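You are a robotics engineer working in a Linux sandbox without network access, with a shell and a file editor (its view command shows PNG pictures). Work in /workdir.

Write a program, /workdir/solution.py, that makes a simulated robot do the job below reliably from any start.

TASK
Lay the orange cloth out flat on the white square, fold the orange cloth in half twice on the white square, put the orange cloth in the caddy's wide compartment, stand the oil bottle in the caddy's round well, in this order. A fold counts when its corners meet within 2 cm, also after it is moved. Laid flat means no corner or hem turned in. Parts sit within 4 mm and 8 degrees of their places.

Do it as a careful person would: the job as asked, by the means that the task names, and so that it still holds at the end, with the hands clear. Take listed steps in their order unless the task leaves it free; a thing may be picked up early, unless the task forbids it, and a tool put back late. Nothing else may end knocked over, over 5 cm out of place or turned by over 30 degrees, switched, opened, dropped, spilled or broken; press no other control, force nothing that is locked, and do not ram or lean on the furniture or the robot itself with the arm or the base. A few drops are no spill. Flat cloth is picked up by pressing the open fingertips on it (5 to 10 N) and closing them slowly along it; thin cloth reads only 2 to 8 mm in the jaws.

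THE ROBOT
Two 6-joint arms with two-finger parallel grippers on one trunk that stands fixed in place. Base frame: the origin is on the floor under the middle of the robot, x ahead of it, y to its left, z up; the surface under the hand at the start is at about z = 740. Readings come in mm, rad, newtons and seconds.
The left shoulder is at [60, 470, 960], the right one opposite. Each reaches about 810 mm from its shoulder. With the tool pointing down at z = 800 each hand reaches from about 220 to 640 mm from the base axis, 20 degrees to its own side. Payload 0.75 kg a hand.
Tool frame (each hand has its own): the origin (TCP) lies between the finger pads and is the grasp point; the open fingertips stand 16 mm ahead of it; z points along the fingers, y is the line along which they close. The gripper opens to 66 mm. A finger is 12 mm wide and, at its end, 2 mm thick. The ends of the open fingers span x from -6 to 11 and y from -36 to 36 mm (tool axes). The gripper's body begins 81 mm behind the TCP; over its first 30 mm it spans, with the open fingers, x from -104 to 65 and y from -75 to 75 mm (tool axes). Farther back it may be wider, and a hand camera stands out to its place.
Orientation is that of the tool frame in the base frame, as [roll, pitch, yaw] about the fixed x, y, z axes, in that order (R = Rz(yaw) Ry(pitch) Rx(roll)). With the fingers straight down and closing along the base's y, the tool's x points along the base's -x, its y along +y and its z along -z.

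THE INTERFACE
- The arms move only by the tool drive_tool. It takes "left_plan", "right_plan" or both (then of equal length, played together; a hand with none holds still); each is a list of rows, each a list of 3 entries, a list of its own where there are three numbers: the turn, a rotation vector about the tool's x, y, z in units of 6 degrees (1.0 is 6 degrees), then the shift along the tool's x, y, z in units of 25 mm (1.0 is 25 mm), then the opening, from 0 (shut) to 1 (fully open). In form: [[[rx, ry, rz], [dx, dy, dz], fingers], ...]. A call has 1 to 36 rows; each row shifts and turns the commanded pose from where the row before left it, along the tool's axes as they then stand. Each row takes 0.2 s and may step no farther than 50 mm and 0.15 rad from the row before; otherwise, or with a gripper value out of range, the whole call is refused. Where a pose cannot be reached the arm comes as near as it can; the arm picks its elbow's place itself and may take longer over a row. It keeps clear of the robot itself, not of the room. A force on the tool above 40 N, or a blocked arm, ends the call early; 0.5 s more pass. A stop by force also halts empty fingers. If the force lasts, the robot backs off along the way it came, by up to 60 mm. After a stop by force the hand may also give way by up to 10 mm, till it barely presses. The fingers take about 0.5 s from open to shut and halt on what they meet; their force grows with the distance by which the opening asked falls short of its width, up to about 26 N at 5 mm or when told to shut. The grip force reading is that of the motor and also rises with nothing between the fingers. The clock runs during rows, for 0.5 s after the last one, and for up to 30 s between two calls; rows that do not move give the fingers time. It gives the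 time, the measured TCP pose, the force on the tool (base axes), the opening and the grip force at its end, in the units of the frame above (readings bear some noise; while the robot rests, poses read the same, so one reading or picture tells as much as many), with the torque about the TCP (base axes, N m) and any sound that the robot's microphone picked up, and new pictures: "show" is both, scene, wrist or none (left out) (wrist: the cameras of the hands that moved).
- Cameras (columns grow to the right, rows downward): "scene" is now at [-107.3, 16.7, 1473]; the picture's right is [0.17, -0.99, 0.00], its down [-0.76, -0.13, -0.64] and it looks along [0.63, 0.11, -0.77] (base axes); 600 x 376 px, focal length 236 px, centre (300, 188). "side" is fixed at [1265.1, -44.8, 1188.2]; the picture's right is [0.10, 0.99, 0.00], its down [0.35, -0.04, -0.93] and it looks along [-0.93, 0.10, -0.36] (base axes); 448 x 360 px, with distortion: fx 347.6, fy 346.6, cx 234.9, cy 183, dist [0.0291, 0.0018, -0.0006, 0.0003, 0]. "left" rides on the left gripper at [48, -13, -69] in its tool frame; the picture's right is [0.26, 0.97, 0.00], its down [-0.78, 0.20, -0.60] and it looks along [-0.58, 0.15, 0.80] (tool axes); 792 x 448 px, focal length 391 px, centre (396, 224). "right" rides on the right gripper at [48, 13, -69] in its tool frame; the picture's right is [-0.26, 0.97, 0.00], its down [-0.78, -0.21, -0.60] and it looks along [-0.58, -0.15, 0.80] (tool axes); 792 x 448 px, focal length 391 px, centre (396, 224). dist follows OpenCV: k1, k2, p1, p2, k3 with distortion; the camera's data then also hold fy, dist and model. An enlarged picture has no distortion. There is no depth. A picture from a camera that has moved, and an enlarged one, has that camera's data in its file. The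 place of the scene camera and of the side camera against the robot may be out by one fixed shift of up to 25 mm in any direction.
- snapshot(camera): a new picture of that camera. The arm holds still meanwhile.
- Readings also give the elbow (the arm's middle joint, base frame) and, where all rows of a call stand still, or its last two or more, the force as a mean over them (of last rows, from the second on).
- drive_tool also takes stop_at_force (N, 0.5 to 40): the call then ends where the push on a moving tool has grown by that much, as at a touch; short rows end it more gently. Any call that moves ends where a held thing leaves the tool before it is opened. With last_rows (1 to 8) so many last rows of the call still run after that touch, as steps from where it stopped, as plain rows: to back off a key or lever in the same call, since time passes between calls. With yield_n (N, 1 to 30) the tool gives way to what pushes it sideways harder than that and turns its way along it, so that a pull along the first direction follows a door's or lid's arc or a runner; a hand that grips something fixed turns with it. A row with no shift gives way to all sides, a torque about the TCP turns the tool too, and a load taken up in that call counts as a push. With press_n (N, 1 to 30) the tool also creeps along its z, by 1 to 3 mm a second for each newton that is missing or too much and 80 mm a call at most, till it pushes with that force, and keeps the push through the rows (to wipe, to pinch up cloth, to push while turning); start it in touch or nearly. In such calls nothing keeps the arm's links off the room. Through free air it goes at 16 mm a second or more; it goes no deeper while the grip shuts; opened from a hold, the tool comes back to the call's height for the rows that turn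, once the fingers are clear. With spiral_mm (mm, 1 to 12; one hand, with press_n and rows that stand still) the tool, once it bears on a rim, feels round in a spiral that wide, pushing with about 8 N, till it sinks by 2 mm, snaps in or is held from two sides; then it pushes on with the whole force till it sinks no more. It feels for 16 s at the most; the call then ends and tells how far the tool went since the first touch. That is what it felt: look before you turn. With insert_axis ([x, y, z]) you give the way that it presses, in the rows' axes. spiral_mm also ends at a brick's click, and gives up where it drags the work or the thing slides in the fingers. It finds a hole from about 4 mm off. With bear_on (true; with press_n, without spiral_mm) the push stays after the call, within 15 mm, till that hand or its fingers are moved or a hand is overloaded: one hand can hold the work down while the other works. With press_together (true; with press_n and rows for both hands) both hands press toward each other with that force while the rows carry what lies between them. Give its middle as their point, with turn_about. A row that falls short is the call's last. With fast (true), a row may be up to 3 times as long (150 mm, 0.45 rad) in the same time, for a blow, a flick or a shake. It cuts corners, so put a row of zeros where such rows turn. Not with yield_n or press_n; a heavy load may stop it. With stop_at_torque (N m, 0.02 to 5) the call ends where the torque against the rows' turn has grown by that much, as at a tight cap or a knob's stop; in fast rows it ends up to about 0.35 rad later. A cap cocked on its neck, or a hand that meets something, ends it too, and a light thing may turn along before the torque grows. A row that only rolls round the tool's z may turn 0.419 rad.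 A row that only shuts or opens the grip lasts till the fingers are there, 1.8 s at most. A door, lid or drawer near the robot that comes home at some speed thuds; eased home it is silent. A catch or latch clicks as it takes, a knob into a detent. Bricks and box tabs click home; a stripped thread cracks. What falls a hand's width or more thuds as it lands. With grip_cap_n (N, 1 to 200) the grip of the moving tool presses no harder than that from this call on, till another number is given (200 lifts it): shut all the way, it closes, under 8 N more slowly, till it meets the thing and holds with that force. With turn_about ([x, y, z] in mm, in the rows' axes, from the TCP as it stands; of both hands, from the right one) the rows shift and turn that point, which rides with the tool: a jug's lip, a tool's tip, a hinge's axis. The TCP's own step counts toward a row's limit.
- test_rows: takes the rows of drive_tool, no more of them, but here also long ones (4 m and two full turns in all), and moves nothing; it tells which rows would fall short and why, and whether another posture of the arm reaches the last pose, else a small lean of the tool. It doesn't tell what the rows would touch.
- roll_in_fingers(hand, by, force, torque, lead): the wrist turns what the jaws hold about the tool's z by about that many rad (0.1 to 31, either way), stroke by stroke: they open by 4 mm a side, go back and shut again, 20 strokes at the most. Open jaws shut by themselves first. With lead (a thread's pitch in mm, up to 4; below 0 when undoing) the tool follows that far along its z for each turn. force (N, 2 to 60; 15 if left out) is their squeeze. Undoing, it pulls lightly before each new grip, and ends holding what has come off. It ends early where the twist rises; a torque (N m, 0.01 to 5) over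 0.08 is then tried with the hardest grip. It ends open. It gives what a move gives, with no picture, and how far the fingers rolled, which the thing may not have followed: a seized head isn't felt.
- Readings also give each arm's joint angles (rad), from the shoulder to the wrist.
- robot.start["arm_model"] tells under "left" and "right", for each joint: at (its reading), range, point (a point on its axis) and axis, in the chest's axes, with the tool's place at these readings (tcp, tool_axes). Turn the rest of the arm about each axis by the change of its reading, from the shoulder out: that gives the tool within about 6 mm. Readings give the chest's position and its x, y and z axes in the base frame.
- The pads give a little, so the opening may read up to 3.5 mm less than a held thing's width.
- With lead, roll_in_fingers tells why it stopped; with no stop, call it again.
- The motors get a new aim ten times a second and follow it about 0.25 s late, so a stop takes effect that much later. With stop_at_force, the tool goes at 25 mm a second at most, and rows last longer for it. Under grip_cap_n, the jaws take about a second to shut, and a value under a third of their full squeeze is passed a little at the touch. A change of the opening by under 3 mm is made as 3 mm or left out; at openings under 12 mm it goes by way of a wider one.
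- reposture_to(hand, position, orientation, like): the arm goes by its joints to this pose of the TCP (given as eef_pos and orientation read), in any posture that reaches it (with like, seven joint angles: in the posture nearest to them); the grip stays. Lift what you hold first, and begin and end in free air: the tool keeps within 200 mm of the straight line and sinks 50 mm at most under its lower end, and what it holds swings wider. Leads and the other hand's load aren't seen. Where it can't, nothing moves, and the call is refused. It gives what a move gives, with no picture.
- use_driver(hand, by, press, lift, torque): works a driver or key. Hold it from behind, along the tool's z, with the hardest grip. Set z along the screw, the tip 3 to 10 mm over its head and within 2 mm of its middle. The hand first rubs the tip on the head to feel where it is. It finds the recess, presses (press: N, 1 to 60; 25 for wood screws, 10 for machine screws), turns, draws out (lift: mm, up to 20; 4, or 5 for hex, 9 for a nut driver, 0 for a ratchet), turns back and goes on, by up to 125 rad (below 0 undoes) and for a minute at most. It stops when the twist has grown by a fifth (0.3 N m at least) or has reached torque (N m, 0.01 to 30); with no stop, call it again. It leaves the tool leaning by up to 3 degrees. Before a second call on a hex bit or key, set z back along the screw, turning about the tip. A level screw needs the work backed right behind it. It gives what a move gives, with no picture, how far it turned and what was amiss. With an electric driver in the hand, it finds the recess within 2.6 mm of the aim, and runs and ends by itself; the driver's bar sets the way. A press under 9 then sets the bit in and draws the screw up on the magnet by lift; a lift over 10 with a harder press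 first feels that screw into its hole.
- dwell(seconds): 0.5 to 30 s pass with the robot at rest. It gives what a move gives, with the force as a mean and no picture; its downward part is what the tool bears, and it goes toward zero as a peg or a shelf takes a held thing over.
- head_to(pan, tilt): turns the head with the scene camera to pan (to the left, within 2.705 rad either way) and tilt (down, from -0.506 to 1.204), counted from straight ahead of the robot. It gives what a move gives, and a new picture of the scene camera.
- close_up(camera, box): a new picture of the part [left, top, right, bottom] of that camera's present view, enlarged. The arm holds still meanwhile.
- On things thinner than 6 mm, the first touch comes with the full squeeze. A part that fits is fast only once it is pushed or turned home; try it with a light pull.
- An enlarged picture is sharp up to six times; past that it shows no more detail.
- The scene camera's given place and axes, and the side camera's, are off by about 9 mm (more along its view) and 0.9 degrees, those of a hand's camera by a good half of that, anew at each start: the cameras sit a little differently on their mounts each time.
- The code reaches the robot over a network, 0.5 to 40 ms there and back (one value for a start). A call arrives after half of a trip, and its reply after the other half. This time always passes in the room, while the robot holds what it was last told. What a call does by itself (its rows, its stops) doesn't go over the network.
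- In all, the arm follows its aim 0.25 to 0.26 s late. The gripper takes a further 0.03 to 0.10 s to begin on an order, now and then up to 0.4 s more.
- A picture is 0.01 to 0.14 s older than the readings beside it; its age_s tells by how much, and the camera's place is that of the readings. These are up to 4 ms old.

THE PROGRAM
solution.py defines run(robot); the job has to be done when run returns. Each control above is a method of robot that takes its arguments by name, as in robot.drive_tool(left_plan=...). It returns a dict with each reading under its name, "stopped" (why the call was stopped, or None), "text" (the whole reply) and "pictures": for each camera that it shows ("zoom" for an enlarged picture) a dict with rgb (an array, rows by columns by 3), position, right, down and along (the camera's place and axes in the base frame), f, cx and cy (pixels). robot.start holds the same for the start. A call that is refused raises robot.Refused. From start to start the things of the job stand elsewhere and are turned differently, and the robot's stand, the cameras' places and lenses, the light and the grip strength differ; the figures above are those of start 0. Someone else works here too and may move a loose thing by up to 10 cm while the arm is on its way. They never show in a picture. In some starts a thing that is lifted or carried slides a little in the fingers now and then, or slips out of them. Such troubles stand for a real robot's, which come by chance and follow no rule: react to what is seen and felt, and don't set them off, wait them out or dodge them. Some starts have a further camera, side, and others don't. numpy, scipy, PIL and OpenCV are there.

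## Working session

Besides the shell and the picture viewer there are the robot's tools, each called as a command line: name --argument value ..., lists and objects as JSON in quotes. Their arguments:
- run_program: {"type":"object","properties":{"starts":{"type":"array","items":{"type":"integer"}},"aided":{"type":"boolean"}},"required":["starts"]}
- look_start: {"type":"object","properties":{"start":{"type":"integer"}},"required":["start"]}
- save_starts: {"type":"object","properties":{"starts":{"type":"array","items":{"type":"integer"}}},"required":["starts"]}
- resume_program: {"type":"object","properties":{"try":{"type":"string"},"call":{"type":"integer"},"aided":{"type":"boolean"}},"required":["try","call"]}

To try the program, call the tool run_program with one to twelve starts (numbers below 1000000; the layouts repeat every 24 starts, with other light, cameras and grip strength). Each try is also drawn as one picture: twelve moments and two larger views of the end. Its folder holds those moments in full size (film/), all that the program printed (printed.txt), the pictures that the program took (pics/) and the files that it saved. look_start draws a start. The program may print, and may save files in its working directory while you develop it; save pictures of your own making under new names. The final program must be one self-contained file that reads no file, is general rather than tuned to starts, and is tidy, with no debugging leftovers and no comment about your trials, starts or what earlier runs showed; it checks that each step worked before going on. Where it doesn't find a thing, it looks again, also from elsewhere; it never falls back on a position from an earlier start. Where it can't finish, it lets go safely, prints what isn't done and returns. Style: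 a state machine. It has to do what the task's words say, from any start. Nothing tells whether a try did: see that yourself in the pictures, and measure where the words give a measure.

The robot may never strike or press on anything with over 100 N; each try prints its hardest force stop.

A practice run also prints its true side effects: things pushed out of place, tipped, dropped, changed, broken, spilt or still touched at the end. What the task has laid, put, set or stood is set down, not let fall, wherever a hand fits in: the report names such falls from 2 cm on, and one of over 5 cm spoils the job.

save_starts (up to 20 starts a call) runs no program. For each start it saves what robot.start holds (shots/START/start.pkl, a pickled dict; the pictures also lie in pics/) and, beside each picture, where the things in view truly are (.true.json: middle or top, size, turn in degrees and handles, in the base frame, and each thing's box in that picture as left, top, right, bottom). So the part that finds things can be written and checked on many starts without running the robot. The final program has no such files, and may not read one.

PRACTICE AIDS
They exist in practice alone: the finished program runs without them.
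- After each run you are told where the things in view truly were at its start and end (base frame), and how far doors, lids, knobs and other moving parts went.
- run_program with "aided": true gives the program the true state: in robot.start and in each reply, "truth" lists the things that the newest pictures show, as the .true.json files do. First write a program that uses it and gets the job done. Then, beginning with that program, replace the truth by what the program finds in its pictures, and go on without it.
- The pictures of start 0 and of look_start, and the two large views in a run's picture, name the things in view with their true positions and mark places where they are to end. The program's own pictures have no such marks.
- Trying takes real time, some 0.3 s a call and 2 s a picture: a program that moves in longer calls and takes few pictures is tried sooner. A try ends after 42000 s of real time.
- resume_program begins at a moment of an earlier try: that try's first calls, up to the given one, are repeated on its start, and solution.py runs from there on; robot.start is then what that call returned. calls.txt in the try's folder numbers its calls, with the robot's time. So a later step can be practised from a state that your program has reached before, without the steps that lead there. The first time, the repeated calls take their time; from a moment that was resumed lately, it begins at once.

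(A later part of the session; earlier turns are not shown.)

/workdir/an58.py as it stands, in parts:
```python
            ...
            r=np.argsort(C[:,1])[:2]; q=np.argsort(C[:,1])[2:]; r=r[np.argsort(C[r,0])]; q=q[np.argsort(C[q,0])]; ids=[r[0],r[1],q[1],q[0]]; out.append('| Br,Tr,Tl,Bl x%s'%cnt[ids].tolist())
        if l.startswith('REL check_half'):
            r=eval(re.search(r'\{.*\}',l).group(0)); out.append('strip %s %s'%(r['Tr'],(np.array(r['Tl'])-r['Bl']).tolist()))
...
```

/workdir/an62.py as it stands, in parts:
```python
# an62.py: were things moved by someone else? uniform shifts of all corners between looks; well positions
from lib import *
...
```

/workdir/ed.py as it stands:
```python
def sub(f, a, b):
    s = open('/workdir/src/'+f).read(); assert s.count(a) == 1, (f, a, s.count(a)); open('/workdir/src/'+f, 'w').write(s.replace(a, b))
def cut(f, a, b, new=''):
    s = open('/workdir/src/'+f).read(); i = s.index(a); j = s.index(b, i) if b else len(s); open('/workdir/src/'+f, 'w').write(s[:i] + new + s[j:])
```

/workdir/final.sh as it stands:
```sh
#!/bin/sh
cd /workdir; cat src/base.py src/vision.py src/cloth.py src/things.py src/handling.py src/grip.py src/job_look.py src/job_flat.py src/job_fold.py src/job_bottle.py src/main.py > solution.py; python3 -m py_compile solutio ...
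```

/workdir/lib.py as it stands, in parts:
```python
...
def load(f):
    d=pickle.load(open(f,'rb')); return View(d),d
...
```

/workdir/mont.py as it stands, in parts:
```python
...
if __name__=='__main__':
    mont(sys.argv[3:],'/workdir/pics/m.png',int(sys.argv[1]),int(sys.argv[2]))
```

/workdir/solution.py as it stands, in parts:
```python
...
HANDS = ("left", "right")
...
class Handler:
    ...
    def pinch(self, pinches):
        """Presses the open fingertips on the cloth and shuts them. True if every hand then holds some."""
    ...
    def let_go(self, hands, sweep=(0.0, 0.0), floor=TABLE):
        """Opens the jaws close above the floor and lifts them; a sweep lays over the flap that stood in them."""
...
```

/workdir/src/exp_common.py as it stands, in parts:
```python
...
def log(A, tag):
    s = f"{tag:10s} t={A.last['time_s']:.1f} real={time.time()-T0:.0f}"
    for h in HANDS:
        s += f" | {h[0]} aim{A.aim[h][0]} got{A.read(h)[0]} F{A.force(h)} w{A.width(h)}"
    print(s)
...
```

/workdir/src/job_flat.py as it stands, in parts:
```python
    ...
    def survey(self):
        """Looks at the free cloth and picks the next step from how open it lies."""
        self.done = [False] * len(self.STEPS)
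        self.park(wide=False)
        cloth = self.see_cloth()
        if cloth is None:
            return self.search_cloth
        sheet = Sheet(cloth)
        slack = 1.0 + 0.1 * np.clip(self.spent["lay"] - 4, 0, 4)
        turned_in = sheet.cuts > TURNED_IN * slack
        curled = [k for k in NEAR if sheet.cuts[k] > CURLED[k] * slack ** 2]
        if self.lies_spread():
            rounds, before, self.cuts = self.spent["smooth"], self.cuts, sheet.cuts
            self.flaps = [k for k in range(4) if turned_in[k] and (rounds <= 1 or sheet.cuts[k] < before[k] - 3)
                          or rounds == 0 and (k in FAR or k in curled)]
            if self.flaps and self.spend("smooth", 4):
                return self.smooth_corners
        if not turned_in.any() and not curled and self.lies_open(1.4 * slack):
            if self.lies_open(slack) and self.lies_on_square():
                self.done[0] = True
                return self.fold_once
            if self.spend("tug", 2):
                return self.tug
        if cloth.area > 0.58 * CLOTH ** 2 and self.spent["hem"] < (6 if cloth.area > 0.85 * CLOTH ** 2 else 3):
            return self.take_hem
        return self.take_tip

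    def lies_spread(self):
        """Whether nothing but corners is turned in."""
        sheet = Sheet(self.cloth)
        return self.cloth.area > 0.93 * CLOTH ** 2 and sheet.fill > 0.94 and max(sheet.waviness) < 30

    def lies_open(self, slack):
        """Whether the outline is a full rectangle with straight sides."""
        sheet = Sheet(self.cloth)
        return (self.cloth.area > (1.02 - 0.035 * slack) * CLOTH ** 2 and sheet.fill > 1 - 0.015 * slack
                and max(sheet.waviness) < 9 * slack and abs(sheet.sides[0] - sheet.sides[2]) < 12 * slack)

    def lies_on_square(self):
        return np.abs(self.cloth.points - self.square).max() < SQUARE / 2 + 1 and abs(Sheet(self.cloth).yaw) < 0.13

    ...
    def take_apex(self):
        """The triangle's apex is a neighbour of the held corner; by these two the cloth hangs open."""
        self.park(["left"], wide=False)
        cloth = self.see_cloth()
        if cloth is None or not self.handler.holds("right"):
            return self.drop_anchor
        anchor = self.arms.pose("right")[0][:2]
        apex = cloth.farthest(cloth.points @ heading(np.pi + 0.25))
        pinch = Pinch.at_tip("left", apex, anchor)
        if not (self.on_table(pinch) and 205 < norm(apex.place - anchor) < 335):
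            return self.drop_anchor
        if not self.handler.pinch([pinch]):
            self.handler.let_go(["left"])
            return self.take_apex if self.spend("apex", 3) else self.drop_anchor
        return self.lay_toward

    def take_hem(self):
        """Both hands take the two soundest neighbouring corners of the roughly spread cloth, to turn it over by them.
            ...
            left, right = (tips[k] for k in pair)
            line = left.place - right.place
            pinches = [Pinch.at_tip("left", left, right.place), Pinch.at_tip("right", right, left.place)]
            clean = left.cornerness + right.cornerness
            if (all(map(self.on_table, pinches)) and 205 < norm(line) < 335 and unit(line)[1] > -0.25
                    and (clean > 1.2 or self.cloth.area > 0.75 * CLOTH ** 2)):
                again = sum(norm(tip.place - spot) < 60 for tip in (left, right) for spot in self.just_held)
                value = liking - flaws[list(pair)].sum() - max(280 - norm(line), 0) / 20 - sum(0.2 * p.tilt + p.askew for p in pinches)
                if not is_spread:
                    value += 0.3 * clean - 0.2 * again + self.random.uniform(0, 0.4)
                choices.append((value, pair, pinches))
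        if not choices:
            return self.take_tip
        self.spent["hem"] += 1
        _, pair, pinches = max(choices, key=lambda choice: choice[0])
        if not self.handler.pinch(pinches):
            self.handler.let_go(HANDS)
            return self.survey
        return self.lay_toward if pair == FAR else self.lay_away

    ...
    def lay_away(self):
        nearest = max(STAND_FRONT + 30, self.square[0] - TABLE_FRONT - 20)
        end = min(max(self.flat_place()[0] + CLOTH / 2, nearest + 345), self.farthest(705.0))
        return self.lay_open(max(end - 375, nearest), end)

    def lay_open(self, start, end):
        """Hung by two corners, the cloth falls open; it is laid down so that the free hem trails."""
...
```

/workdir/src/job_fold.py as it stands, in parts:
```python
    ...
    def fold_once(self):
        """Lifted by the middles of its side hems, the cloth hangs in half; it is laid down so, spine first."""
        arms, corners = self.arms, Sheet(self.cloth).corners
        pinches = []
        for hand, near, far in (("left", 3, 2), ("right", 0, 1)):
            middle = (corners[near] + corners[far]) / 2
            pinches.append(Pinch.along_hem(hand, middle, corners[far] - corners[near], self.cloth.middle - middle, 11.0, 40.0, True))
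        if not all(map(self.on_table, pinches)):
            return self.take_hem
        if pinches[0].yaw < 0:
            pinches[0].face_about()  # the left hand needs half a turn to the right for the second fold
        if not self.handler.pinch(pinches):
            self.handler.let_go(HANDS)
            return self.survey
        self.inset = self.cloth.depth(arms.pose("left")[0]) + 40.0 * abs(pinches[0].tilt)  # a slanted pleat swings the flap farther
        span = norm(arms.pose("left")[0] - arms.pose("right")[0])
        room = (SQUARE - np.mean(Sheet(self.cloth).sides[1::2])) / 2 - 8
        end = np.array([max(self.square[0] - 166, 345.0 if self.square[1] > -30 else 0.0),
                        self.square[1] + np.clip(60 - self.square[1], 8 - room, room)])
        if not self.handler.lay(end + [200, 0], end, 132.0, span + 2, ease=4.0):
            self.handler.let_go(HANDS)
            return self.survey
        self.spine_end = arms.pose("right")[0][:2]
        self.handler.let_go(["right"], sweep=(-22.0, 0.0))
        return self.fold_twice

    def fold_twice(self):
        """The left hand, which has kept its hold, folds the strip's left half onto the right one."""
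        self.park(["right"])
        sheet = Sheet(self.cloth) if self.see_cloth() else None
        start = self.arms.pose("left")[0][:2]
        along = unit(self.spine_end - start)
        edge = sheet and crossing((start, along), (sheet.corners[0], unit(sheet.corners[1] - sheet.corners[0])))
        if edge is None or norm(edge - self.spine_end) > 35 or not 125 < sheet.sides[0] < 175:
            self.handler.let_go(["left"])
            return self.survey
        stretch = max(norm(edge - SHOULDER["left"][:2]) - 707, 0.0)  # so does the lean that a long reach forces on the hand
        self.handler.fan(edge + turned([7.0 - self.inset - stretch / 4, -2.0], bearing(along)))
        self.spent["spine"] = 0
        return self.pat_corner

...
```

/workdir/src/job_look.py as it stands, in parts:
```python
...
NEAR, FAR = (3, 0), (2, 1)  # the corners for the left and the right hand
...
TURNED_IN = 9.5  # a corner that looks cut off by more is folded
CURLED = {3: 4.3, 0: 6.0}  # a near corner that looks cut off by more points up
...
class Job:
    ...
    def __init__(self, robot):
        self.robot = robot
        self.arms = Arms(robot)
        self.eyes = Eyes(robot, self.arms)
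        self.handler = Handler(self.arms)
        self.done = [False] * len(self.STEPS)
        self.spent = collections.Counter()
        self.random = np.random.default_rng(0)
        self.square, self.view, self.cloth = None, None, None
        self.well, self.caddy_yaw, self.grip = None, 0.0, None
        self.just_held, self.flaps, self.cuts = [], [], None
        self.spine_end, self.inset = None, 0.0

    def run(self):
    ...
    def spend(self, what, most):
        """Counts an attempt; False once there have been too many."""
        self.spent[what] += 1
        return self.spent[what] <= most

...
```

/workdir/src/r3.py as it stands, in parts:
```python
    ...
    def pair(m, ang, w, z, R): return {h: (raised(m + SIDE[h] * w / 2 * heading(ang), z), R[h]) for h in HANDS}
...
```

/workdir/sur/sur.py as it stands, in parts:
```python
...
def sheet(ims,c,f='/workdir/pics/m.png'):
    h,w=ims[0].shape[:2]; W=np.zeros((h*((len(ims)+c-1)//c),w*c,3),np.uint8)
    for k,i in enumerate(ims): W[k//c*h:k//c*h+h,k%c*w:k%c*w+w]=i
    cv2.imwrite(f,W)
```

```bash
cd /workdir && mkdir -p old/v11 && cp src/{base,vision,cloth,things,handling,grip,job_look,job_flat,job_fold,job_bottle,main}.py old/v11/ && python3 - <<'EOF'
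from ed import *
sub('job_look.py', """        self.just_held, self.flaps, self.cuts = [], [], None
""", """        self.just_held, self.flaps, self.cuts = [], [], None
        self.wear = np.zeros(4)  # how often each corner has been pinched
""")
cut('job_flat.py', """        slack = 1.0 + 0.1 * np.clip(self.spent["lay"] - 4, 0, 4)""", """        if cloth.area > 0.58""", '''        slack = 1.0 + 0.1 * np.clip(self.spent["lay"] - 4, 0, 4)
        turned_in = sheet.cuts > TURNED_IN * slack
        curl = {k: sheet.cuts[k] / CURLED[k] for k in NEAR}
        if self.lies_spread():
            rounds, before, self.cuts = self.spent["smooth"], self.cuts, sheet.cuts
            self.flaps = [k for k in range(4) if turned_in[k] and (rounds <= 1 or sheet.cuts[k] < before[k] - 3)
                          or rounds == 0 and (k in FAR or curl[k] > 1)]
            if self.flaps and self.spend("smooth", 4):
                return self.smooth_corners
        slack += 0.25 * np.clip(self.wear[list(FAR)].mean() - 1, 0, 1)  # one more lay would bring worn corners near
        if not turned_in.any() and max(curl.values()) < slack ** 2 and self.lies_open(1.9):
            if self.lies_open(slack) and self.lies_on_square():
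                self.done[0] = True
                return self.fold_once
            if self.spend("tug", 2):
                return self.tug
''')
sub('job_flat.py', """            return self.take_apex if self.spend("apex", 3) else self.drop_anchor
        return self.lay_toward
""", """            return self.take_apex if self.spend("apex", 3) else self.drop_anchor
        self.wear = self.wear.mean() + np.array([1, 0, 0, 1])
        return self.lay_toward
""")
sub('job_flat.py', """                if not is_spread:
                    value += 0.3 * clean - 0.2 * again + self.random.uniform(0, 0.4)
                choices.append((value, pair, pinches))
""", """                wear = self.wear[[pair[1], (pair[0] + 2) % 4, (pair[1] + 2) % 4, pair[0]]] + [1, 0, 0, 1]
                value -= 0.3 * np.clip(wear[[0, 3] if pair == FAR else [1, 2]] - 1, 0, 2).sum()
                if not is_spread:
                    value += 0.3 * clean - 0.2 * again + self.random.uniform(0, 0.4)
                choices.append((value, pair, pinches, wear))
""")
sub('job_flat.py', """        _, pair, pinches = max(choices, key=lambda choice: choice[0])
        if not self.handler.pinch(pinches):
            self.handler.let_go(HANDS)
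            return self.survey
""", """        _, pair, pinches, wear = max(choices, key=lambda choice: choice[0])
        if not self.handler.pinch(pinches):
            self.handler.let_go(HANDS)
            return self.survey
        self.wear = wear
""")
sub('job_flat.py', """        return self.lay_open(max(end - 375, nearest), end)
""", """        self.wear = self.wear[[1, 0, 3, 2]]
        return self.lay_open(max(end - 375, nearest), end)
""")
sub('job_fold.py', "self.square[0] - 166", "self.square[0] - 158")
sub('job_fold.py', "7.0 - self.inset - stretch / 4", "9.0 - self.inset - stretch / 4")
EOF
cat ed.py; sed -n 1,32p src/job_flat.py; ./final.sh; wc solution.py; timeout 500 python3 sur/mock.py 3 2>&1 | tail -5
```

```text
def sub(f, a, b):
    s = open('/workdir/src/'+f).read(); assert s.count(a) == 1, (f, a, s.count(a)); open('/workdir/src/'+f, 'w').write(s.replace(a, b))
def cut(f, a, b, new=''):
    s = open('/workdir/src/'+f).read(); i = s.index(a); j = s.index(b, i) if b else len(s); open('/workdir/src/'+f, 'w').write(s[:i] + new + s[j:])

    # ------------------------------------------------------------ states that lay the cloth flat

    def survey(self):
        """Looks at the free cloth and picks the next step from how open it lies."""
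        self.done = [False] * len(self.STEPS)
        self.park(wide=False)
        cloth = self.see_cloth()
        if cloth is None:
            return self.search_cloth
        sheet = Sheet(cloth)
        slack = 1.0 + 0.1 * np.clip(self.spent["lay"] - 4, 0, 4)
        turned_in = sheet.cuts > TURNED_IN * slack
        curl = {k: sheet.cuts[k] / CURLED[k] for k in NEAR}
        if self.lies_spread():
            rounds, before, self.cuts = self.spent["smooth"], self.cuts, sheet.cuts
            self.flaps = [k for k in range(4) if turned_in[k] and (rounds <= 1 or sheet.cuts[k] < before[k] - 3)
                          or rounds == 0 and (k in FAR or curl[k] > 1)]
            if self.flaps and self.spend("smooth", 4):
                return self.smooth_corners
        slack += 0.25 * np.clip(self.wear[list(FAR)].mean() - 1, 0, 1)  # one more lay would bring worn corners near
        if not turned_in.any() and max(curl.values()) < slack ** 2 and self.lies_open(1.9):
            if self.lies_open(slack) and self.lies_on_square():
                self.done[0] = True
                return self.fold_once
            if self.spend("tug", 2):
                return self.tug
        if cloth.area > 0.58 * CLOTH ** 2 and self.spent["hem"] < (6 if cloth.area > 0.85 * CLOTH ** 2 else 3):
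            return self.take_hem
        return self.take_tip

    def lies_spread(self):
 1878 11386 95835 solution.py
```

```bash
cd /workdir && tail -20 sur/mock.py; ls -la sur/out3 | head
```

```text
                if w>=8 and m.held[h]: m.s.drop(h[0]); m.held[h]=False
                m.w[h]=w
            if text: break
            m.step(.2)
        m.step(.5)
        return m.reply({h:m.wrist(h) for h in plans} if show=='wrist' else None,text)
    def reposture_to(m,**k): return m.reply()
    def dwell(m,seconds): m.step(seconds); return m.reply()
    def head_to(m,pan,tilt): m.tilt=tilt; return m.reply({'scene':m.scene()})
    def snapshot(m,camera): return m.reply({camera:m.scene() if camera=='scene' else m.wrist(camera)})
    def close_up(m,camera,box): return m.reply({'zoom':m.scene(box)})
if __name__=='__main__':
    import importlib.util
    seed=int(sys.argv[1]); d=f'/workdir/sur/out{seed}'; os.system(f'rm -rf {d}; mkdir -p {d}'); os.chdir(d)
    spec=importlib.util.spec_from_file_location('sol','/workdir/solution.py'); sol=importlib.util.module_from_spec(spec); spec.loader.exec_module(sol)
    m=Mock(seed,flat='flat' in sys.argv); m.flat='flat' in sys.argv
    def find_square(J): J.park(); J.eyes.turn_head(0,.85); J.square=m.S.copy(); return J.take_tip
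    sol.joint_lag=lambda *a:np.zeros(6)
    def sc(J): J.well=m.S+[101.5,330]; return J.eyes.scene(raised(rectangle(m.S+[20,420],(520,560)),780))
    sol.Job.see_caddy=sc; sol.Job.find_square=find_square; sol.run(m); print('done',seed,m.t,m.calls)
total 8
drwxr-xr-x 2 agent agent 4096 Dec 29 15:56 .
drwxr-xr-x 8 agent agent 4096 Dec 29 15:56 ..
```

run_program --starts '[48,49,50,51,52,53,54,55,56,57,58,59]'

```text
start 48: the program ran to its end; ended at 231 s after 136 calls; force stops 0; side effects: none; picture: runs/059_start48/film.png
truly, at the start (base frame, mm): orange cloth middle [434.0, -340.0, 761.0], its own corners [[487.0, -353.0, 741.0], [456.0, -250.0, 741.0], [454.0, -362.0, 773.0], [384.0, -446.0, 742.0]], 22% lying open; white square top [450.0, 60.0, 740.0], turned -90.0 degrees; caddy's wide compartment top [425.0, 390.0, 746.0], turned -90.0 degrees; brown oil bottle middle [402.0, 564.0, 797.0], turned -81.0 degrees; wooden care caddy middle [450.0, 390.0, 760.0], turned -90.0 degrees
truly, at the end (base frame, mm): orange cloth middle [426.0, 398.0, 750.0], its own corners [[503.0, 334.0, 749.0], [497.0, 329.0, 759.0], [497.0, 324.0, 754.0], [507.0, 331.0, 754.0]], 27% lying open; white square top [450.0, 60.0, 740.0], turned -90.0 degrees; caddy's wide compartment top [425.0, 390.0, 746.0], turned -90.0 degrees; brown oil bottle middle [551.0, 391.0, 803.0], turned -106.0 degrees; wooden care caddy middle [450.0, 390.0, 760.0], turned -90.0 degrees

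start 49: the program ran to its end; ended at 458 s after 259 calls; force stops 0; side effects: none; picture: runs/059_start49/film.png
truly, at the start (base frame, mm): orange cloth middle [444.0, -402.0, 762.0], its own corners [[485.0, -389.0, 741.0], [419.0, -309.0, 741.0], [492.0, -358.0, 742.0], [392.0, -520.0, 743.0]], 21% lying open; white square top [500.0, 10.0, 740.0], turned -90.0 degrees; caddy's wide compartment top [475.0, 340.0, 746.0], turned -90.0 degrees; brown oil bottle middle [453.0, 483.0, 797.0], turned -90.0 degrees; wooden care caddy middle [500.0, 340.0, 760.0], turned -90.0 degrees
truly, at the end (base frame, mm): orange cloth middle [466.0, 346.0, 750.0], its own corners [[534.0, 271.0, 747.0], [533.0, 270.0, 754.0], [534.0, 269.0, 756.0], [531.0, 274.0, 759.0]], 27% lying open; white square top [500.0, 10.0, 740.0], turned -90.0 degrees; caddy's wide compartment top [475.0, 340.0, 746.0], turned -90.0 degrees; brown oil bottle middle [602.0, 340.0, 803.0], turned -105.0 degrees

start 50: the program ran to its end; ended at 548 s after 300 calls; force stops 0; side effects: none; picture: runs/059_start50/film.png
truly, at the start (base frame, mm): orange cloth middle [557.0, -337.0, 762.0], its own corners [[597.0, -345.0, 741.0], [550.0, -238.0, 741.0], [620.0, -320.0, 768.0], [531.0, -443.0, 741.0]], 19% lying open; white square top [550.0, 60.0, 740.0], turned -90.0 degrees; caddy's wide compartment top [525.0, 390.0, 746.0], turned -90.0 degrees; brown oil bottle middle [515.0, 556.0, 797.0], turned -88.0 degrees
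truly, at the end (base frame, mm): orange cloth middle [520.0, 407.0, 751.0], its own corners [[604.0, 352.0, 767.0], [599.0, 346.0, 747.0], [599.0, 341.0, 749.0], [603.0, 354.0, 747.0]], 27% lying open; white square top [550.0, 60.0, 740.0], turned -90.0 degrees; caddy's wide compartment top [525.0, 390.0, 746.0], turned -90.0 degrees; brown oil bottle middle [653.0, 391.0, 803.0], turned -108.0 degrees

start 51: the program ran to its end; ended at 396 s after 229 calls; force stops 0; side effects: none; picture: runs/059_start51/film.png
truly, at the start (base frame, mm): orange cloth middle [542.0, -361.0, 761.0], its own corners [[589.0, -368.0, 741.0], [554.0, -260.0, 742.0], [608.0, -356.0, 768.0], [467.0, -448.0, 741.0]], 19% lying open; white square top [500.0, 10.0, 740.0], turned -90.0 degrees; caddy's wide compartment top [475.0, 340.0, 746.0], turned -90.0 degrees; brown oil bottle middle [486.0, 499.0, 797.0], turned -95.0 degrees; wooden care caddy middle [500.0, 340.0, 760.0], turned -90.0 degrees
truly, at the end (base frame, mm): orange cloth middle [470.0, 346.0, 750.0], its own corners [[532.0, 265.0, 750.0], [536.0, 272.0, 747.0], [541.0, 271.0, 755.0], [528.0, 285.0, 752.0]], 26% lying open; white square top [500.0, 10.0, 740.0], turned -90.0 degrees; caddy's wide compartment top [475.0, 340.0, 746.0], turned -90.0 degrees; brown oil bottle middle [602.0, 340.0, 803.0], turned -113.0 degrees

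start 52: the program ran to its end; ended at 415 s after 232 calls; force stops 0; side effects: none; picture: runs/059_start52/film.png
truly, at the start (base frame, mm): orange cloth middle [479.0, -332.0, 763.0], its own corners [[532.0, -323.0, 741.0], [464.0, -260.0, 741.0], [529.0, -320.0, 780.0], [444.0, -459.0, 741.0]], 20% lying open; white square top [450.0, 10.0, 740.0], turned -90.0 degrees; caddy's wide compartment top [425.0, 340.0, 746.0], turned -90.0 degrees; brown oil bottle middle [432.0, 479.0, 797.0], turned -87.0 degrees
truly, at the end (base frame, mm): orange cloth middle [402.0, -22.0, 744.0], its own corners [[471.0, -94.0, 755.0], [481.0, -88.0, 748.0], [478.0, -94.0, 741.0], [473.0, -75.0, 751.0]], 27% lying open; white square top [450.0, 10.0, 740.0], turned -90.0 degrees; caddy's wide compartment top [425.0, 340.0, 746.0], turned -90.0 degrees; brown oil bottle middle [432.0, 479.0, 797.0], turned -87.0 degrees
Not done: put it in the caddy
Not done: stand the bottle in the well

start 53: the program ran to its end; ended at 243 s after 143 calls; force stops 0; side effects: none; picture: runs/059_start53/film.png
truly, at the start (base frame, mm): orange cloth middle [518.0, -290.0, 761.0], its own corners [[554.0, -300.0, 741.0], [523.0, -195.0, 744.0], [572.0, -290.0, 769.0], [472.0, -413.0, 741.0]], 21% lying open; white square top [500.0, 110.0, 740.0], turned -90.0 degrees; caddy's wide compartment top [475.0, 440.0, 746.0], turned -90.0 degrees; brown oil bottle middle [514.0, 602.0, 797.0], turned -68.0 degrees; wooden care caddy middle [500.0, 440.0, 760.0], turned -90.0 degrees
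truly, at the end (base frame, mm): orange cloth middle [469.0, 455.0, 750.0], its own corners [[542.0, 383.0, 756.0], [545.0, 387.0, 757.0], [546.0, 386.0, 749.0], [543.0, 390.0, 757.0]], 27% lying open; white square top [500.0, 110.0, 740.0], turned -90.0 degrees; caddy's wide compartment top [476.0, 440.0, 746.0], turned -90.0 degrees; brown oil bottle middle [603.0, 440.0, 803.0], turned -87.0 degrees; wooden care caddy middle [501.0, 440.0, 760.0], turned -90.0 degrees

start 54: the program ran to its end; ended at 268 s after 159 calls; force stops 0; side effects: none; picture: runs/059_start54/film.png
truly, at the start (base frame, mm): orange cloth middle [511.0, -379.0, 759.0], its own corners [[560.0, -370.0, 741.0], [484.0, -304.0, 741.0], [477.0, -313.0, 806.0], [458.0, -516.0, 741.0]], 25% lying open; white square top [500.0, 10.0, 740.0], turned -90.0 degrees; caddy's wide compartment top [475.0, 340.0, 746.0], turned -90.0 degrees; brown oil bottle middle [506.0, 508.0, 797.0], turned -90.0 degrees; wooden care caddy middle [500.0, 340.0, 760.0], turned -90.0 degrees
truly, at the end (base frame, mm): orange cloth middle [473.0, 350.0, 750.0], its own corners [[546.0, 279.0, 749.0], [544.0, 279.0, 754.0], [544.0, 276.0, 753.0], [548.0, 278.0, 752.0]], 26% lying open; white square top [500.0, 10.0, 740.0], turned -90.0 degrees; caddy's wide compartment top [476.0, 340.0, 746.0], turned -90.0 degrees; brown oil bottle middle [604.0, 339.0, 803.0], turned -108.0 degrees

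start 55: the program ran to its end; ended at 542 s after 319 calls; force stops 0; side effects: none; picture: runs/059_start55/film.png
truly, at the start (base frame, mm): orange cloth middle [457.0, -335.0, 760.0], its own corners [[511.0, -348.0, 741.0], [453.0, -252.0, 742.0], [395.0, -275.0, 799.0], [393.0, -444.0, 741.0]], 25% lying open; white square top [450.0, 60.0, 740.0], turned -90.0 degrees; caddy's wide compartment top [425.0, 390.0, 746.0], turned -90.0 degrees; brown oil bottle middle [419.0, 572.0, 797.0], turned -117.0 degrees; wooden care caddy middle [450.0, 390.0, 760.0], turned -90.0 degrees
truly, at the end (base frame, mm): orange cloth middle [418.0, 398.0, 750.0], its own corners [[487.0, 320.0, 761.0], [501.0, 352.0, 755.0], [502.0, 348.0, 760.0], [490.0, 321.0, 747.0]], 28% lying open; white square top [450.0, 60.0, 740.0], turned -90.0 degrees; caddy's wide compartment top [425.0, 390.0, 746.0], turned -90.0 degrees; brown oil bottle middle [551.0, 391.0, 803.0], turned -141.0 degrees; wooden care caddy middle [450.0, 390.0, 760.0], turned -90.0 degrees

start 56: the program ran to its end; ended at 377 s after 219 calls; force stops 0; side effects: none; picture: runs/059_start56/film.png
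truly, at the start (base frame, mm): orange cloth middle [425.0, -413.0, 761.0], its own corners [[472.0, -408.0, 741.0], [423.0, -323.0, 741.0], [482.0, -367.0, 764.0], [349.0, -493.0, 742.0]], 20% lying open; white square top [400.0, 10.0, 740.0], turned -90.0 degrees; caddy's wide compartment top [375.0, 340.0, 746.0], turned -90.0 degrees; brown oil bottle middle [348.0, 506.0, 797.0], turned -120.0 degrees
truly, at the end (base frame, mm): orange cloth middle [369.0, 347.0, 750.0], its own corners [[434.0, 267.0, 758.0], [428.0, 267.0, 755.0], [438.0, 272.0, 750.0], [438.0, 271.0, 747.0]], 26% lying open; white square top [400.0, 10.0, 740.0], turned -90.0 degrees; caddy's wide compartment top [375.0, 340.0, 746.0], turned -90.0 degrees; brown oil bottle middle [502.0, 341.0, 803.0], turned -143.0 degrees; wooden care caddy middle [400.0, 340.0, 760.0], turned -90.0 degrees

start 57: the program ran to its end; ended at 297 s after 169 calls; force stops 0; side effects: none; picture: runs/059_start57/film.png
truly, at the start (base frame, mm): orange cloth middle [476.0, -310.0, 761.0], its own corners [[512.0, -328.0, 741.0], [482.0, -206.0, 742.0], [535.0, -262.0, 770.0], [392.0, -409.0, 741.0]], 21% lying open; white square top [550.0, 60.0, 740.0], turned -90.0 degrees; caddy's wide compartment top [525.0, 390.0, 746.0], turned -90.0 degrees; brown oil bottle middle [563.0, 564.0, 797.0], turned -68.0 degrees
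truly, at the end (base frame, mm): orange cloth middle [521.0, 394.0, 750.0], its own corners [[588.0, 315.0, 756.0], [585.0, 312.0, 755.0], [588.0, 315.0, 749.0], [585.0, 316.0, 747.0]], 26% lying open; white square top [550.0, 60.0, 740.0], turned -90.0 degrees; caddy's wide compartment top [526.0, 390.0, 746.0], turned -90.0 degrees; brown oil bottle middle [653.0, 390.0, 803.0], turned -86.0 degrees

start 58: the program ran to its end; ended at 216 s after 133 calls; force stops 0; side effects: none; picture: runs/059_start58/film.png
truly, at the start (base frame, mm): orange cloth middle [535.0, -362.0, 762.0], its own corners [[576.0, -358.0, 741.0], [517.0, -273.0, 741.0], [608.0, -326.0, 783.0], [471.0, -487.0, 741.0]], 22% lying open; white square top [600.0, 10.0, 740.0], turned -90.0 degrees; caddy's wide compartment top [575.0, 340.0, 746.0], turned -90.0 degrees; brown oil bottle middle [597.0, 520.0, 797.0], turned -93.0 degrees
truly, at the end (base frame, mm): orange cloth middle [571.0, 349.0, 750.0], its own corners [[641.0, 269.0, 758.0], [639.0, 281.0, 756.0], [639.0, 282.0, 759.0], [642.0, 274.0, 754.0]], 27% lying open; white square top [600.0, 10.0, 740.0], turned -90.0 degrees; caddy's wide compartment top [577.0, 340.0, 746.0], turned -90.0 degrees; brown oil bottle middle [703.0, 339.0, 803.0], turned -109.0 degrees

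start 59: the program ran to its end; ended at 336 s after 199 calls; force stops 0; side effects: none; picture: runs/059_start59/film.png
truly, at the start (base frame, mm): orange cloth middle [500.0, -407.0, 759.0], its own corners [[553.0, -402.0, 741.0], [499.0, -300.0, 741.0], [449.0, -411.0, 776.0], [479.0, -518.0, 741.0]], 26% lying open; white square top [500.0, -90.0, 740.0], turned -90.0 degrees; caddy's wide compartment top [475.0, 240.0, 746.0], turned -90.0 degrees; brown oil bottle middle [464.0, 423.0, 797.0], turned -123.0 degrees
truly, at the end (base frame, mm): orange cloth middle [469.0, 249.0, 750.0], its own corners [[539.0, 176.0, 747.0], [539.0, 170.0, 747.0], [527.0, 166.0, 755.0], [521.0, 169.0, 762.0]], 27% lying open; white square top [500.0, -90.0, 740.0], turned -90.0 degrees; caddy's wide compartment top [474.0, 240.0, 746.0], turned -90.0 degrees; brown oil bottle middle [602.0, 241.0, 803.0], turned -139.0 degrees
```

```bash
cd /workdir && ls runs/059_start52 runs/059_start52/pics | head -40; ls runs/059_start52/pics | wc -l; head -c 600 runs/059_start52/calls.txt; tail -n 5 runs/059_start52/calls.txt; ls runs/059_start52/film; du -sh runs/059_start52; cat runs/059_start52/printed.txt | head -5 | cut -c1-300
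```

```text
runs/059_start52:
calls.txt
film
film.png
pics
printed.txt
solution.py

runs/059_start52/pics:
000_left.json
000_left.png
000_right.json
000_right.png
000_scene.json
000_scene.png
000_side.json
000_side.png
004_scene.json
004_scene.png
005_zoom.json
005_zoom.png
006_zoom.json
006_zoom.png
008_left.json
008_left.png
008_right.json
008_right.png
011_left.json
011_left.png
011_right.json
011_right.png
013_left.json
013_left.png
013_right.json
013_right.png
016_left.json
016_left.png
016_right.json
016_right.png
018_zoom.json
146
1 0.8 s reposture_to
2 1.5 s reposture_to
3 4.1 s drive_tool
4 5.1 s head_to
5 5.2 s close_up
6 5.2 s close_up
7 8.0 s drive_tool
8 8.7 s drive_tool
9 10.7 s drive_tool
10 11.4 s drive_tool
11 13.6 s drive_tool
12 14.3 s drive_tool
13 15.7 s drive_tool
14 16.4 s drive_tool
15 20.2 s drive_tool
16 20.2 s close_up
17 20.3 s close_up
18 22.9 s drive_tool
19 24.1 s drive_tool
20 26.5 s drive_tool
21 27.6 s drive_tool
22 31.4 s drive_tool
23 36.1 s drive_tool
24 36.2 s close_up
25 36.3 s close_up
26 38.3 s drive_tool
27 40.0 s drive_tool
28 40.0 s close_up
29 40.1 s close_up
30 43.3 s drive_tool
31228 411.0 s drive_tool
229 414.8 s drive_tool
230 414.8 s close_up
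231 414.9 s close_up
232 414.9 s close_up
00_0s.png
01_23s.png
02_43s.png
03_72s.png
04_98s.png
05_119s.png
06_152s.png
07_186s.png
08_233s.png
09_293s.png
10_349s.png
11_415s.png
29M	runs/059_start52
Not done: put it in the caddy
Not done: stand the bottle in the well
```

```bash
cd /workdir
cat mont.py; cat > zz.py <<'EOF'
# zz.py RUN_START first last [cols W]: montage of an unaided run's zoom pictures
import sys,glob,cv2,numpy as np,json
D=f'/workdir/runs/{sys.argv[1]}/pics/'; a,b=int(sys.argv[2]),int(sys.argv[3]); cols=int(sys.argv[4]) if len(sys.argv)>4 else 5; W=int(sys.argv[5]) if len(sys.argv)>5 else 360
fs=sorted(glob.glob(D+'*_zoom.png')); ns=[int(f[-12:-9]) for f in fs]; ims=[]
for f,n in zip(fs,ns):
    if a<=n<=b and (n-1 in ns) and (n-2 not in ns or n-3 in ns):
        im=cv2.imread(f); im=cv2.resize(im,(W,W*376//600),interpolation=cv2.INTER_AREA); cv2.putText(im,str(n),(4,16),0,.55,(255,0,0),2); ims.append(im)
while len(ims)%cols: ims.append(ims[0]*0)
cv2.imwrite('/workdir/pics/m.png',np.vstack([np.hstack(ims[i:i+cols]) for i in range(0,len(ims),cols)]))
EOF
python3 zz.py 059_start55 0 400 6 310
```

```text
import sys,glob
from PIL import Image,ImageDraw
def mont(files,out,cols=3,w=600,h=None):
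    ims=[Image.open(f).convert('RGB') for f in files]
    ims=[i.resize((w,int(i.height*w/i.width))) for i in ims]
    h=max(i.height for i in ims)
    W=Image.new('RGB',(w*cols,h*((len(ims)+cols-1)//cols)))
    for k,(i,f) in enumerate(zip(ims,files)):
        ImageDraw.Draw(i).text((3,3),'/'.join(f.split('/')[-3:]),fill=(255,255,0))
        W.paste(i,((k%cols)*w,(k//cols)*h))
    W.save(out)
if __name__=='__main__':
    mont(sys.argv[3:],'/workdir/pics/m.png',int(sys.argv[1]),int(sys.argv[2]))
```

View /workdir/pics/m.png

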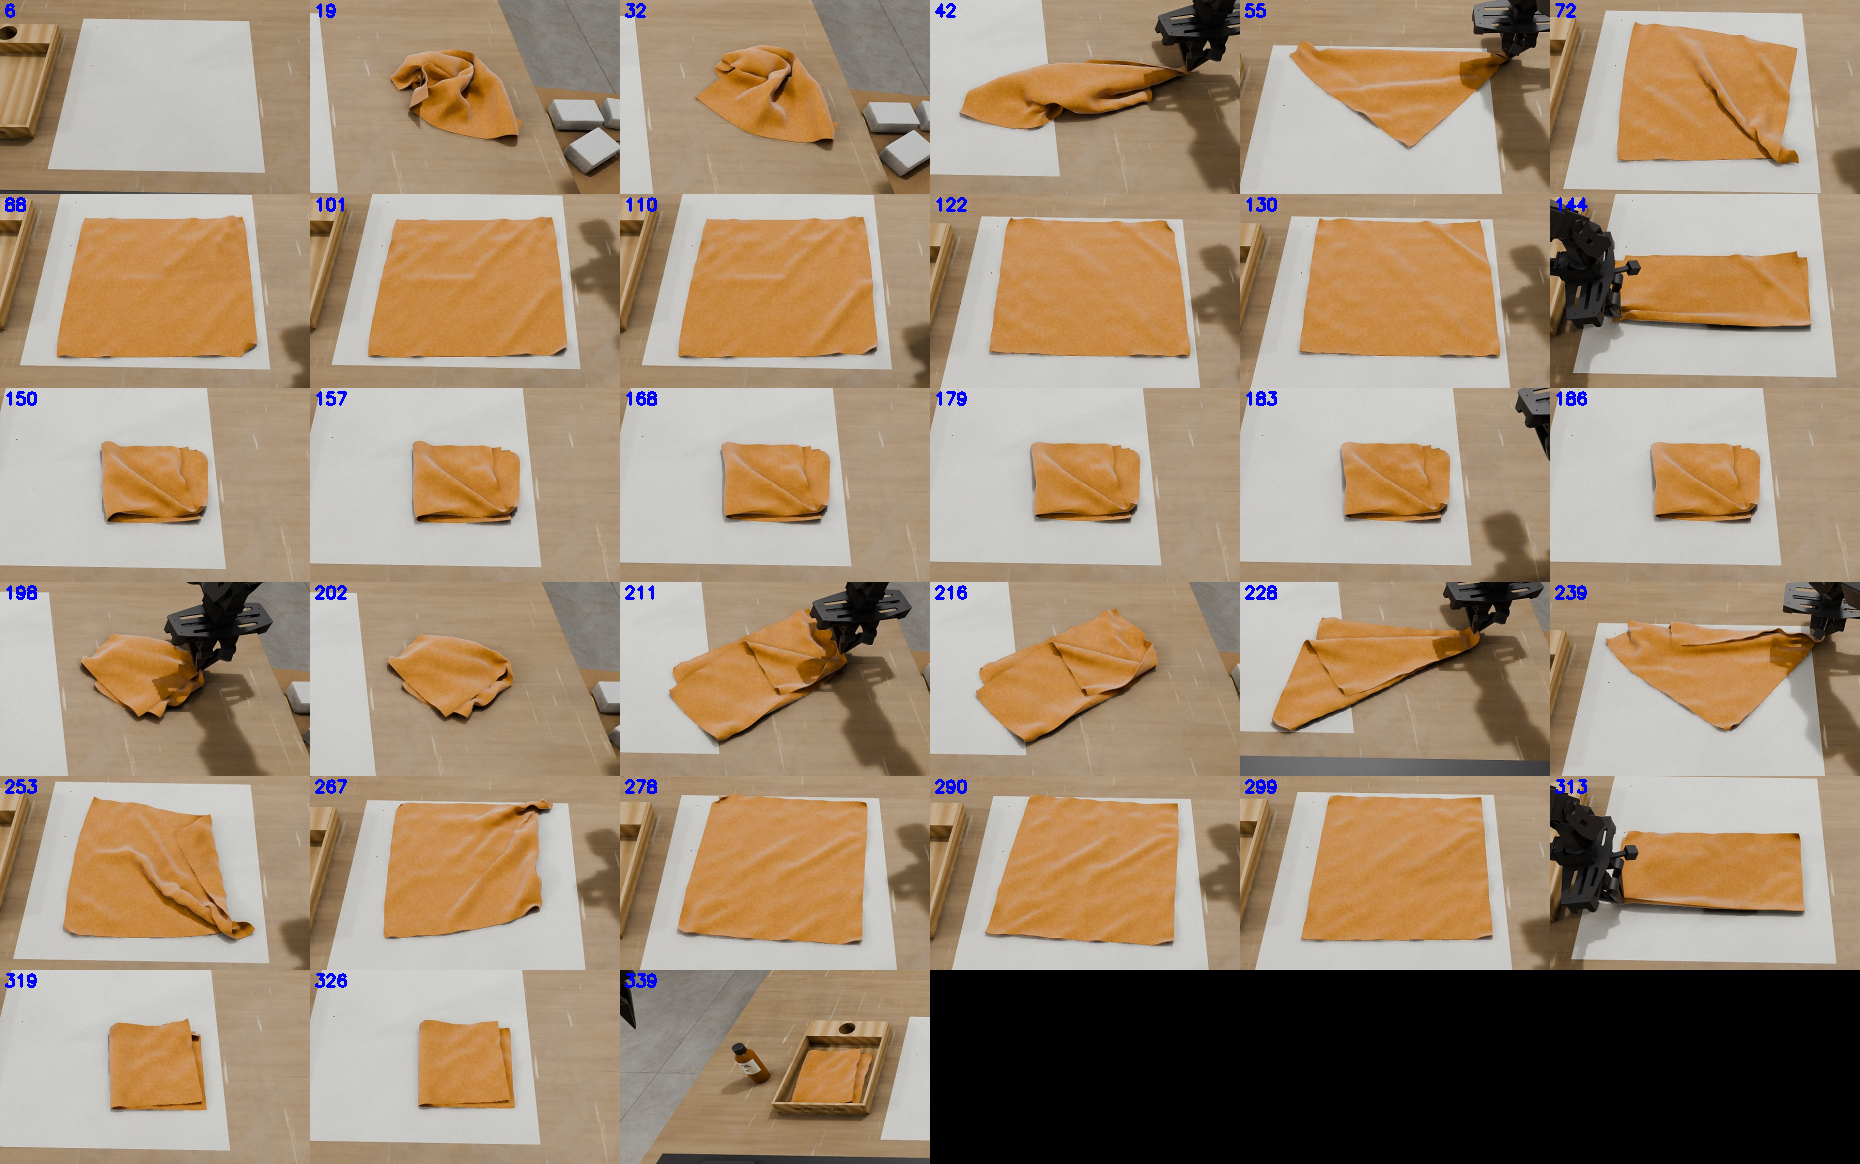

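```bash
cd /workdir && cat > zq.py <<'EOF'
# zq.py RUN: for an unaided run, the last flat / strip / quarter pictures, rectified crops
import sys,glob,cv2,numpy as np,json,re
rows=[]
for D in sorted(glob.glob(f'/workdir/runs/{sys.argv[1]}_start*/'),key=lambda d:int(d.split('start')[1][:-1])):
    if len(sys.argv)>2 and D.split('start')[1][:-1] not in sys.argv[2:]: continue
    fs=sorted(glob.glob(D+'pics/*_zoom.png')); ns=[int(f[-12:-9]) for f in fs]; seq=[]
    for f,n in zip(fs,ns):
        if not(n-1 in ns and n-2 not in ns): continue
        c=json.load(open(f[:-3]+'json')); im=cv2.imread(f); l=np.log(im.astype(float)+6); m=((l[...,2]-l[...,0])>.75)&(im[...,2]>110)
        m=cv2.morphologyEx(m.astype(np.uint8),cv2.MORPH_OPEN,np.ones((5,5))); k,lab,st,ce=cv2.connectedComponentsWithStats(m)
        if k<2: continue
        j=1+np.argmax(st[1:,4]); v,u=np.nonzero(lab==j); g=lambda k:np.array(c[k]); d=g('along')+np.outer((u-c['cx'])/c['f'],g('right'))+np.outer((v-c['cy'])/c['f'],g('down'))
        P=(g('position')+d*((742-g('position')[2])/d[:,2:]))[:,:2]; sz=np.ptp(P,axis=0); seq.append((n,im,c,(P.min(0)+P.max(0))/2,sz))
    q=[i for i in range(1,len(seq)) if seq[i][4].max()<215 and seq[i-1][4][1]>230 and seq[i-1][4][0]<200 and i>1 and seq[i-2][4].min()>270]
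    if not q: continue
    i=q[-1]; row=[]
    for (n,im,c,M,sz),R in zip([seq[i-2],seq[i-1],seq[i],seq[min(i+1,len(seq)-1)]],(185,185,110,110)):
        a=np.linspace(R,-R,300); X,Y=np.meshgrid(a+M[0],a+M[1],indexing='ij'); g=lambda k:np.array(c[k]); d=np.stack([X,Y,X*0+742],-1)-g('position')
        u=c['cx']+c['f']*(d@g('right'))/(d@g('along')); v=c['cy']+c['f']*(d@g('down'))/(d@g('along'))
        r=cv2.remap(im,u.astype(np.float32),v.astype(np.float32),cv2.INTER_LINEAR); cv2.putText(r,D.split('start')[1][:-1]+':%d'%n,(4,16),0,.55,(255,0,0),2); row.append(r)
    rows.append(np.hstack([row[0],row[1],row[3]]))
if len(rows)%2: rows.append(rows[0]*0)
cv2.imwrite('/workdir/pics/m.png',np.vstack([np.hstack(rows[i:i+2]) for i in range(0,len(rows),2)]))
EOF
python3 zq.py 059; for r in 056 057; do for d in runs/${r}_start*; do echo -n "${d:5} "; grep -h '^REL' $d/log.txt | grep 'check_half\|check_fanned\|check_quarter' | head -2 | sed "s/REL check_//; s/'//g; s/[{}]//g" | tr '\n' '|'; echo; done; done
```

```text
056_start24 half Tr: [4, 6, 4], Tl: [4, 313, 2], Bl: [-25, 294, 0] max 313|quarter Tr: [2, 6, 4], Tl: [-15, 55, 20], Bl: [-34, 74, 22] max 84|
056_start25 half Tr: [2, 11, 4], Tl: [-18, 325, 14], Bl: [-3, 313, 0] max 325|quarter Tr: [1, 10, 2], Tl: [-15, -15, 0], Bl: [-5, 6, 16] max 29|
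056_start26 half Tr: [4, -4, 3], Tl: [-2, 310, 7], Bl: [-1, 313, -7] max 317|quarter Tr: [1, -3, 2], Tl: [-11, -2, 2], Bl: [-4, 0, 12] max 12|
056_start27 half Tr: [0, 2, 2], Tl: [-7, 288, 24], Bl: [-20, 286, 8] max 289|quarter Tr: [1, 0, 2], Tl: [-7, -8, 0], Bl: [-2, 10, 3] max 18|
056_start28 half Tr: [8, -3, 5], Tl: [2, 283, 17], Bl: [-2, 295, -2] max 298|quarter Tr: [7, -4, 3], Tl: [-1, 14, 3], Bl: [2, 7, 23] max 24|
056_start32 
056_start33 half Tr: [2, 17, 17], Tl: [1, 307, 6], Bl: [-2, 309, 6] max 309|quarter Tr: [1, 15, 13], Tl: [-8, 5, 23], Bl: [-3, 9, 23] max 24|
056_start34 half Tr: [21, -7, 8], Tl: [20, 300, 5], Bl: [21, 306, -11] max 313|quarter Tr: [14, -15, 4], Tl: [-3, 2, 2], Bl: [7, -11, 15] max 24|
056_start36 half Tr: [6, 2, 2], Tl: [1, 318, 9], Bl: [-3, 316, 6] max 318|quarter Tr: [5, 1, 2], Tl: [-7, -8, 5], Bl: [-2, 22, 4] max 30|
056_start37 half Tr: [-7, 14, 19], Tl: [-10, 298, 11], Bl: [-18, 291, 15] max 298|quarter Tr: [-5, 7, 13], Tl: [-13, -1, 16], Bl: [-4, 20, 10] max 23|
056_start45 half Tr: [-1, -2, 9], Tl: [8, 287, 0], Bl: [6, 293, -4] max 295|quarter Tr: [-3, -7, 0], Tl: [0, -4, 2], Bl: [4, -6, 3] max 7|
056_start47 half Tr: [3, 1, 2], Tl: [4, 312, 5], Bl: [5, 316, -3] max 316|quarter Tr: [0, 0, 2], Tl: [-6, 2, 2], Bl: [0, 3, 7] max 7|
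057_start24 half Tr: [5, 5, 0], Tl: [10, 298, 3], Bl: [4, 294, -1] max 298|fanned Tr: [2, 2, 1], Tl: [-6, -13, 5], Bl: [0, 7, 5] max 20|
057_start25 half Tr: [2, 7, 1], Tl: [1, 311, 24], Bl: [-8, 310, 13] max 311|fanned Tr: [0, 1, 2], Tl: [1, -9, 3], Bl: [-4, 3, 9] max 14|
057_start26 half Tr: [1, 6, 10], Tl: [6, 297, 3], Bl: [3, 296, 3] max 297|fanned Tr: [0, 5, 11], Tl: [-11, -6, 15], Bl: [-3, 9, 9] max 19|
057_start27 half Tr: [7, 6, 0], Tl: [3, 316, 8], Bl: [-3, 315, 6] max 316|fanned Tr: [4, 2, 1], Tl: [1, -3, 4], Bl: [2, 1, 6] max 6|
057_start28 half Tr: [2, 0, 9], Tl: [3, 296, -2], Bl: [-1, 292, -4] max 296|fanned Tr: [3, -2, 3], Tl: [-8, -11, 4], Bl: [-3, 1, 5] max 14|
057_start32 half Tr: [1, 1, 14], Tl: [4, 286, 1], Bl: [1, 297, 3] max 297|fanned Tr: [0, -2, 10], Tl: [-4, 0, 9], Bl: [-1, -2, 10] max 10|
057_start33 
057_start34 half Tr: [2, -4, 1], Tl: [7, 293, 0], Bl: [4, 298, 0] max 302|fanned Tr: [2, -3, 1], Tl: [-9, 2, 10], Bl: [-10, 4, 12] max 17|
057_start36 half Tr: [9, -1, 2], Tl: [10, 294, -8], Bl: [8, 292, -9] max 295|fanned Tr: [6, -2, 3], Tl: [-2, -1, 7], Bl: [3, 6, 9] max 11|
057_start37 half Tr: [1, -1, 6], Tl: [8, 294, 4], Bl: [5, 291, -4] max 295|fanned Tr: [1, -3, 6], Tl: [-3, -10, 4], Bl: [1, 3, 8] max 14|
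057_start45 half Tr: [19, -10, 8], Tl: [21, 281, 10], Bl: [18, 285, -4] max 295|fanned Tr: [17, -11, 8], Tl: [23, 6, 3], Bl: [25, 10, 18] max 32|
057_start47 half Tr: [3, -4, 2], Tl: [5, 309, 16], Bl: [7, 318, 1] max 322|fanned Tr: [2, -4, 2], Tl: [-4, 6, 3], Bl: [0, 6, 6] max 11|
```

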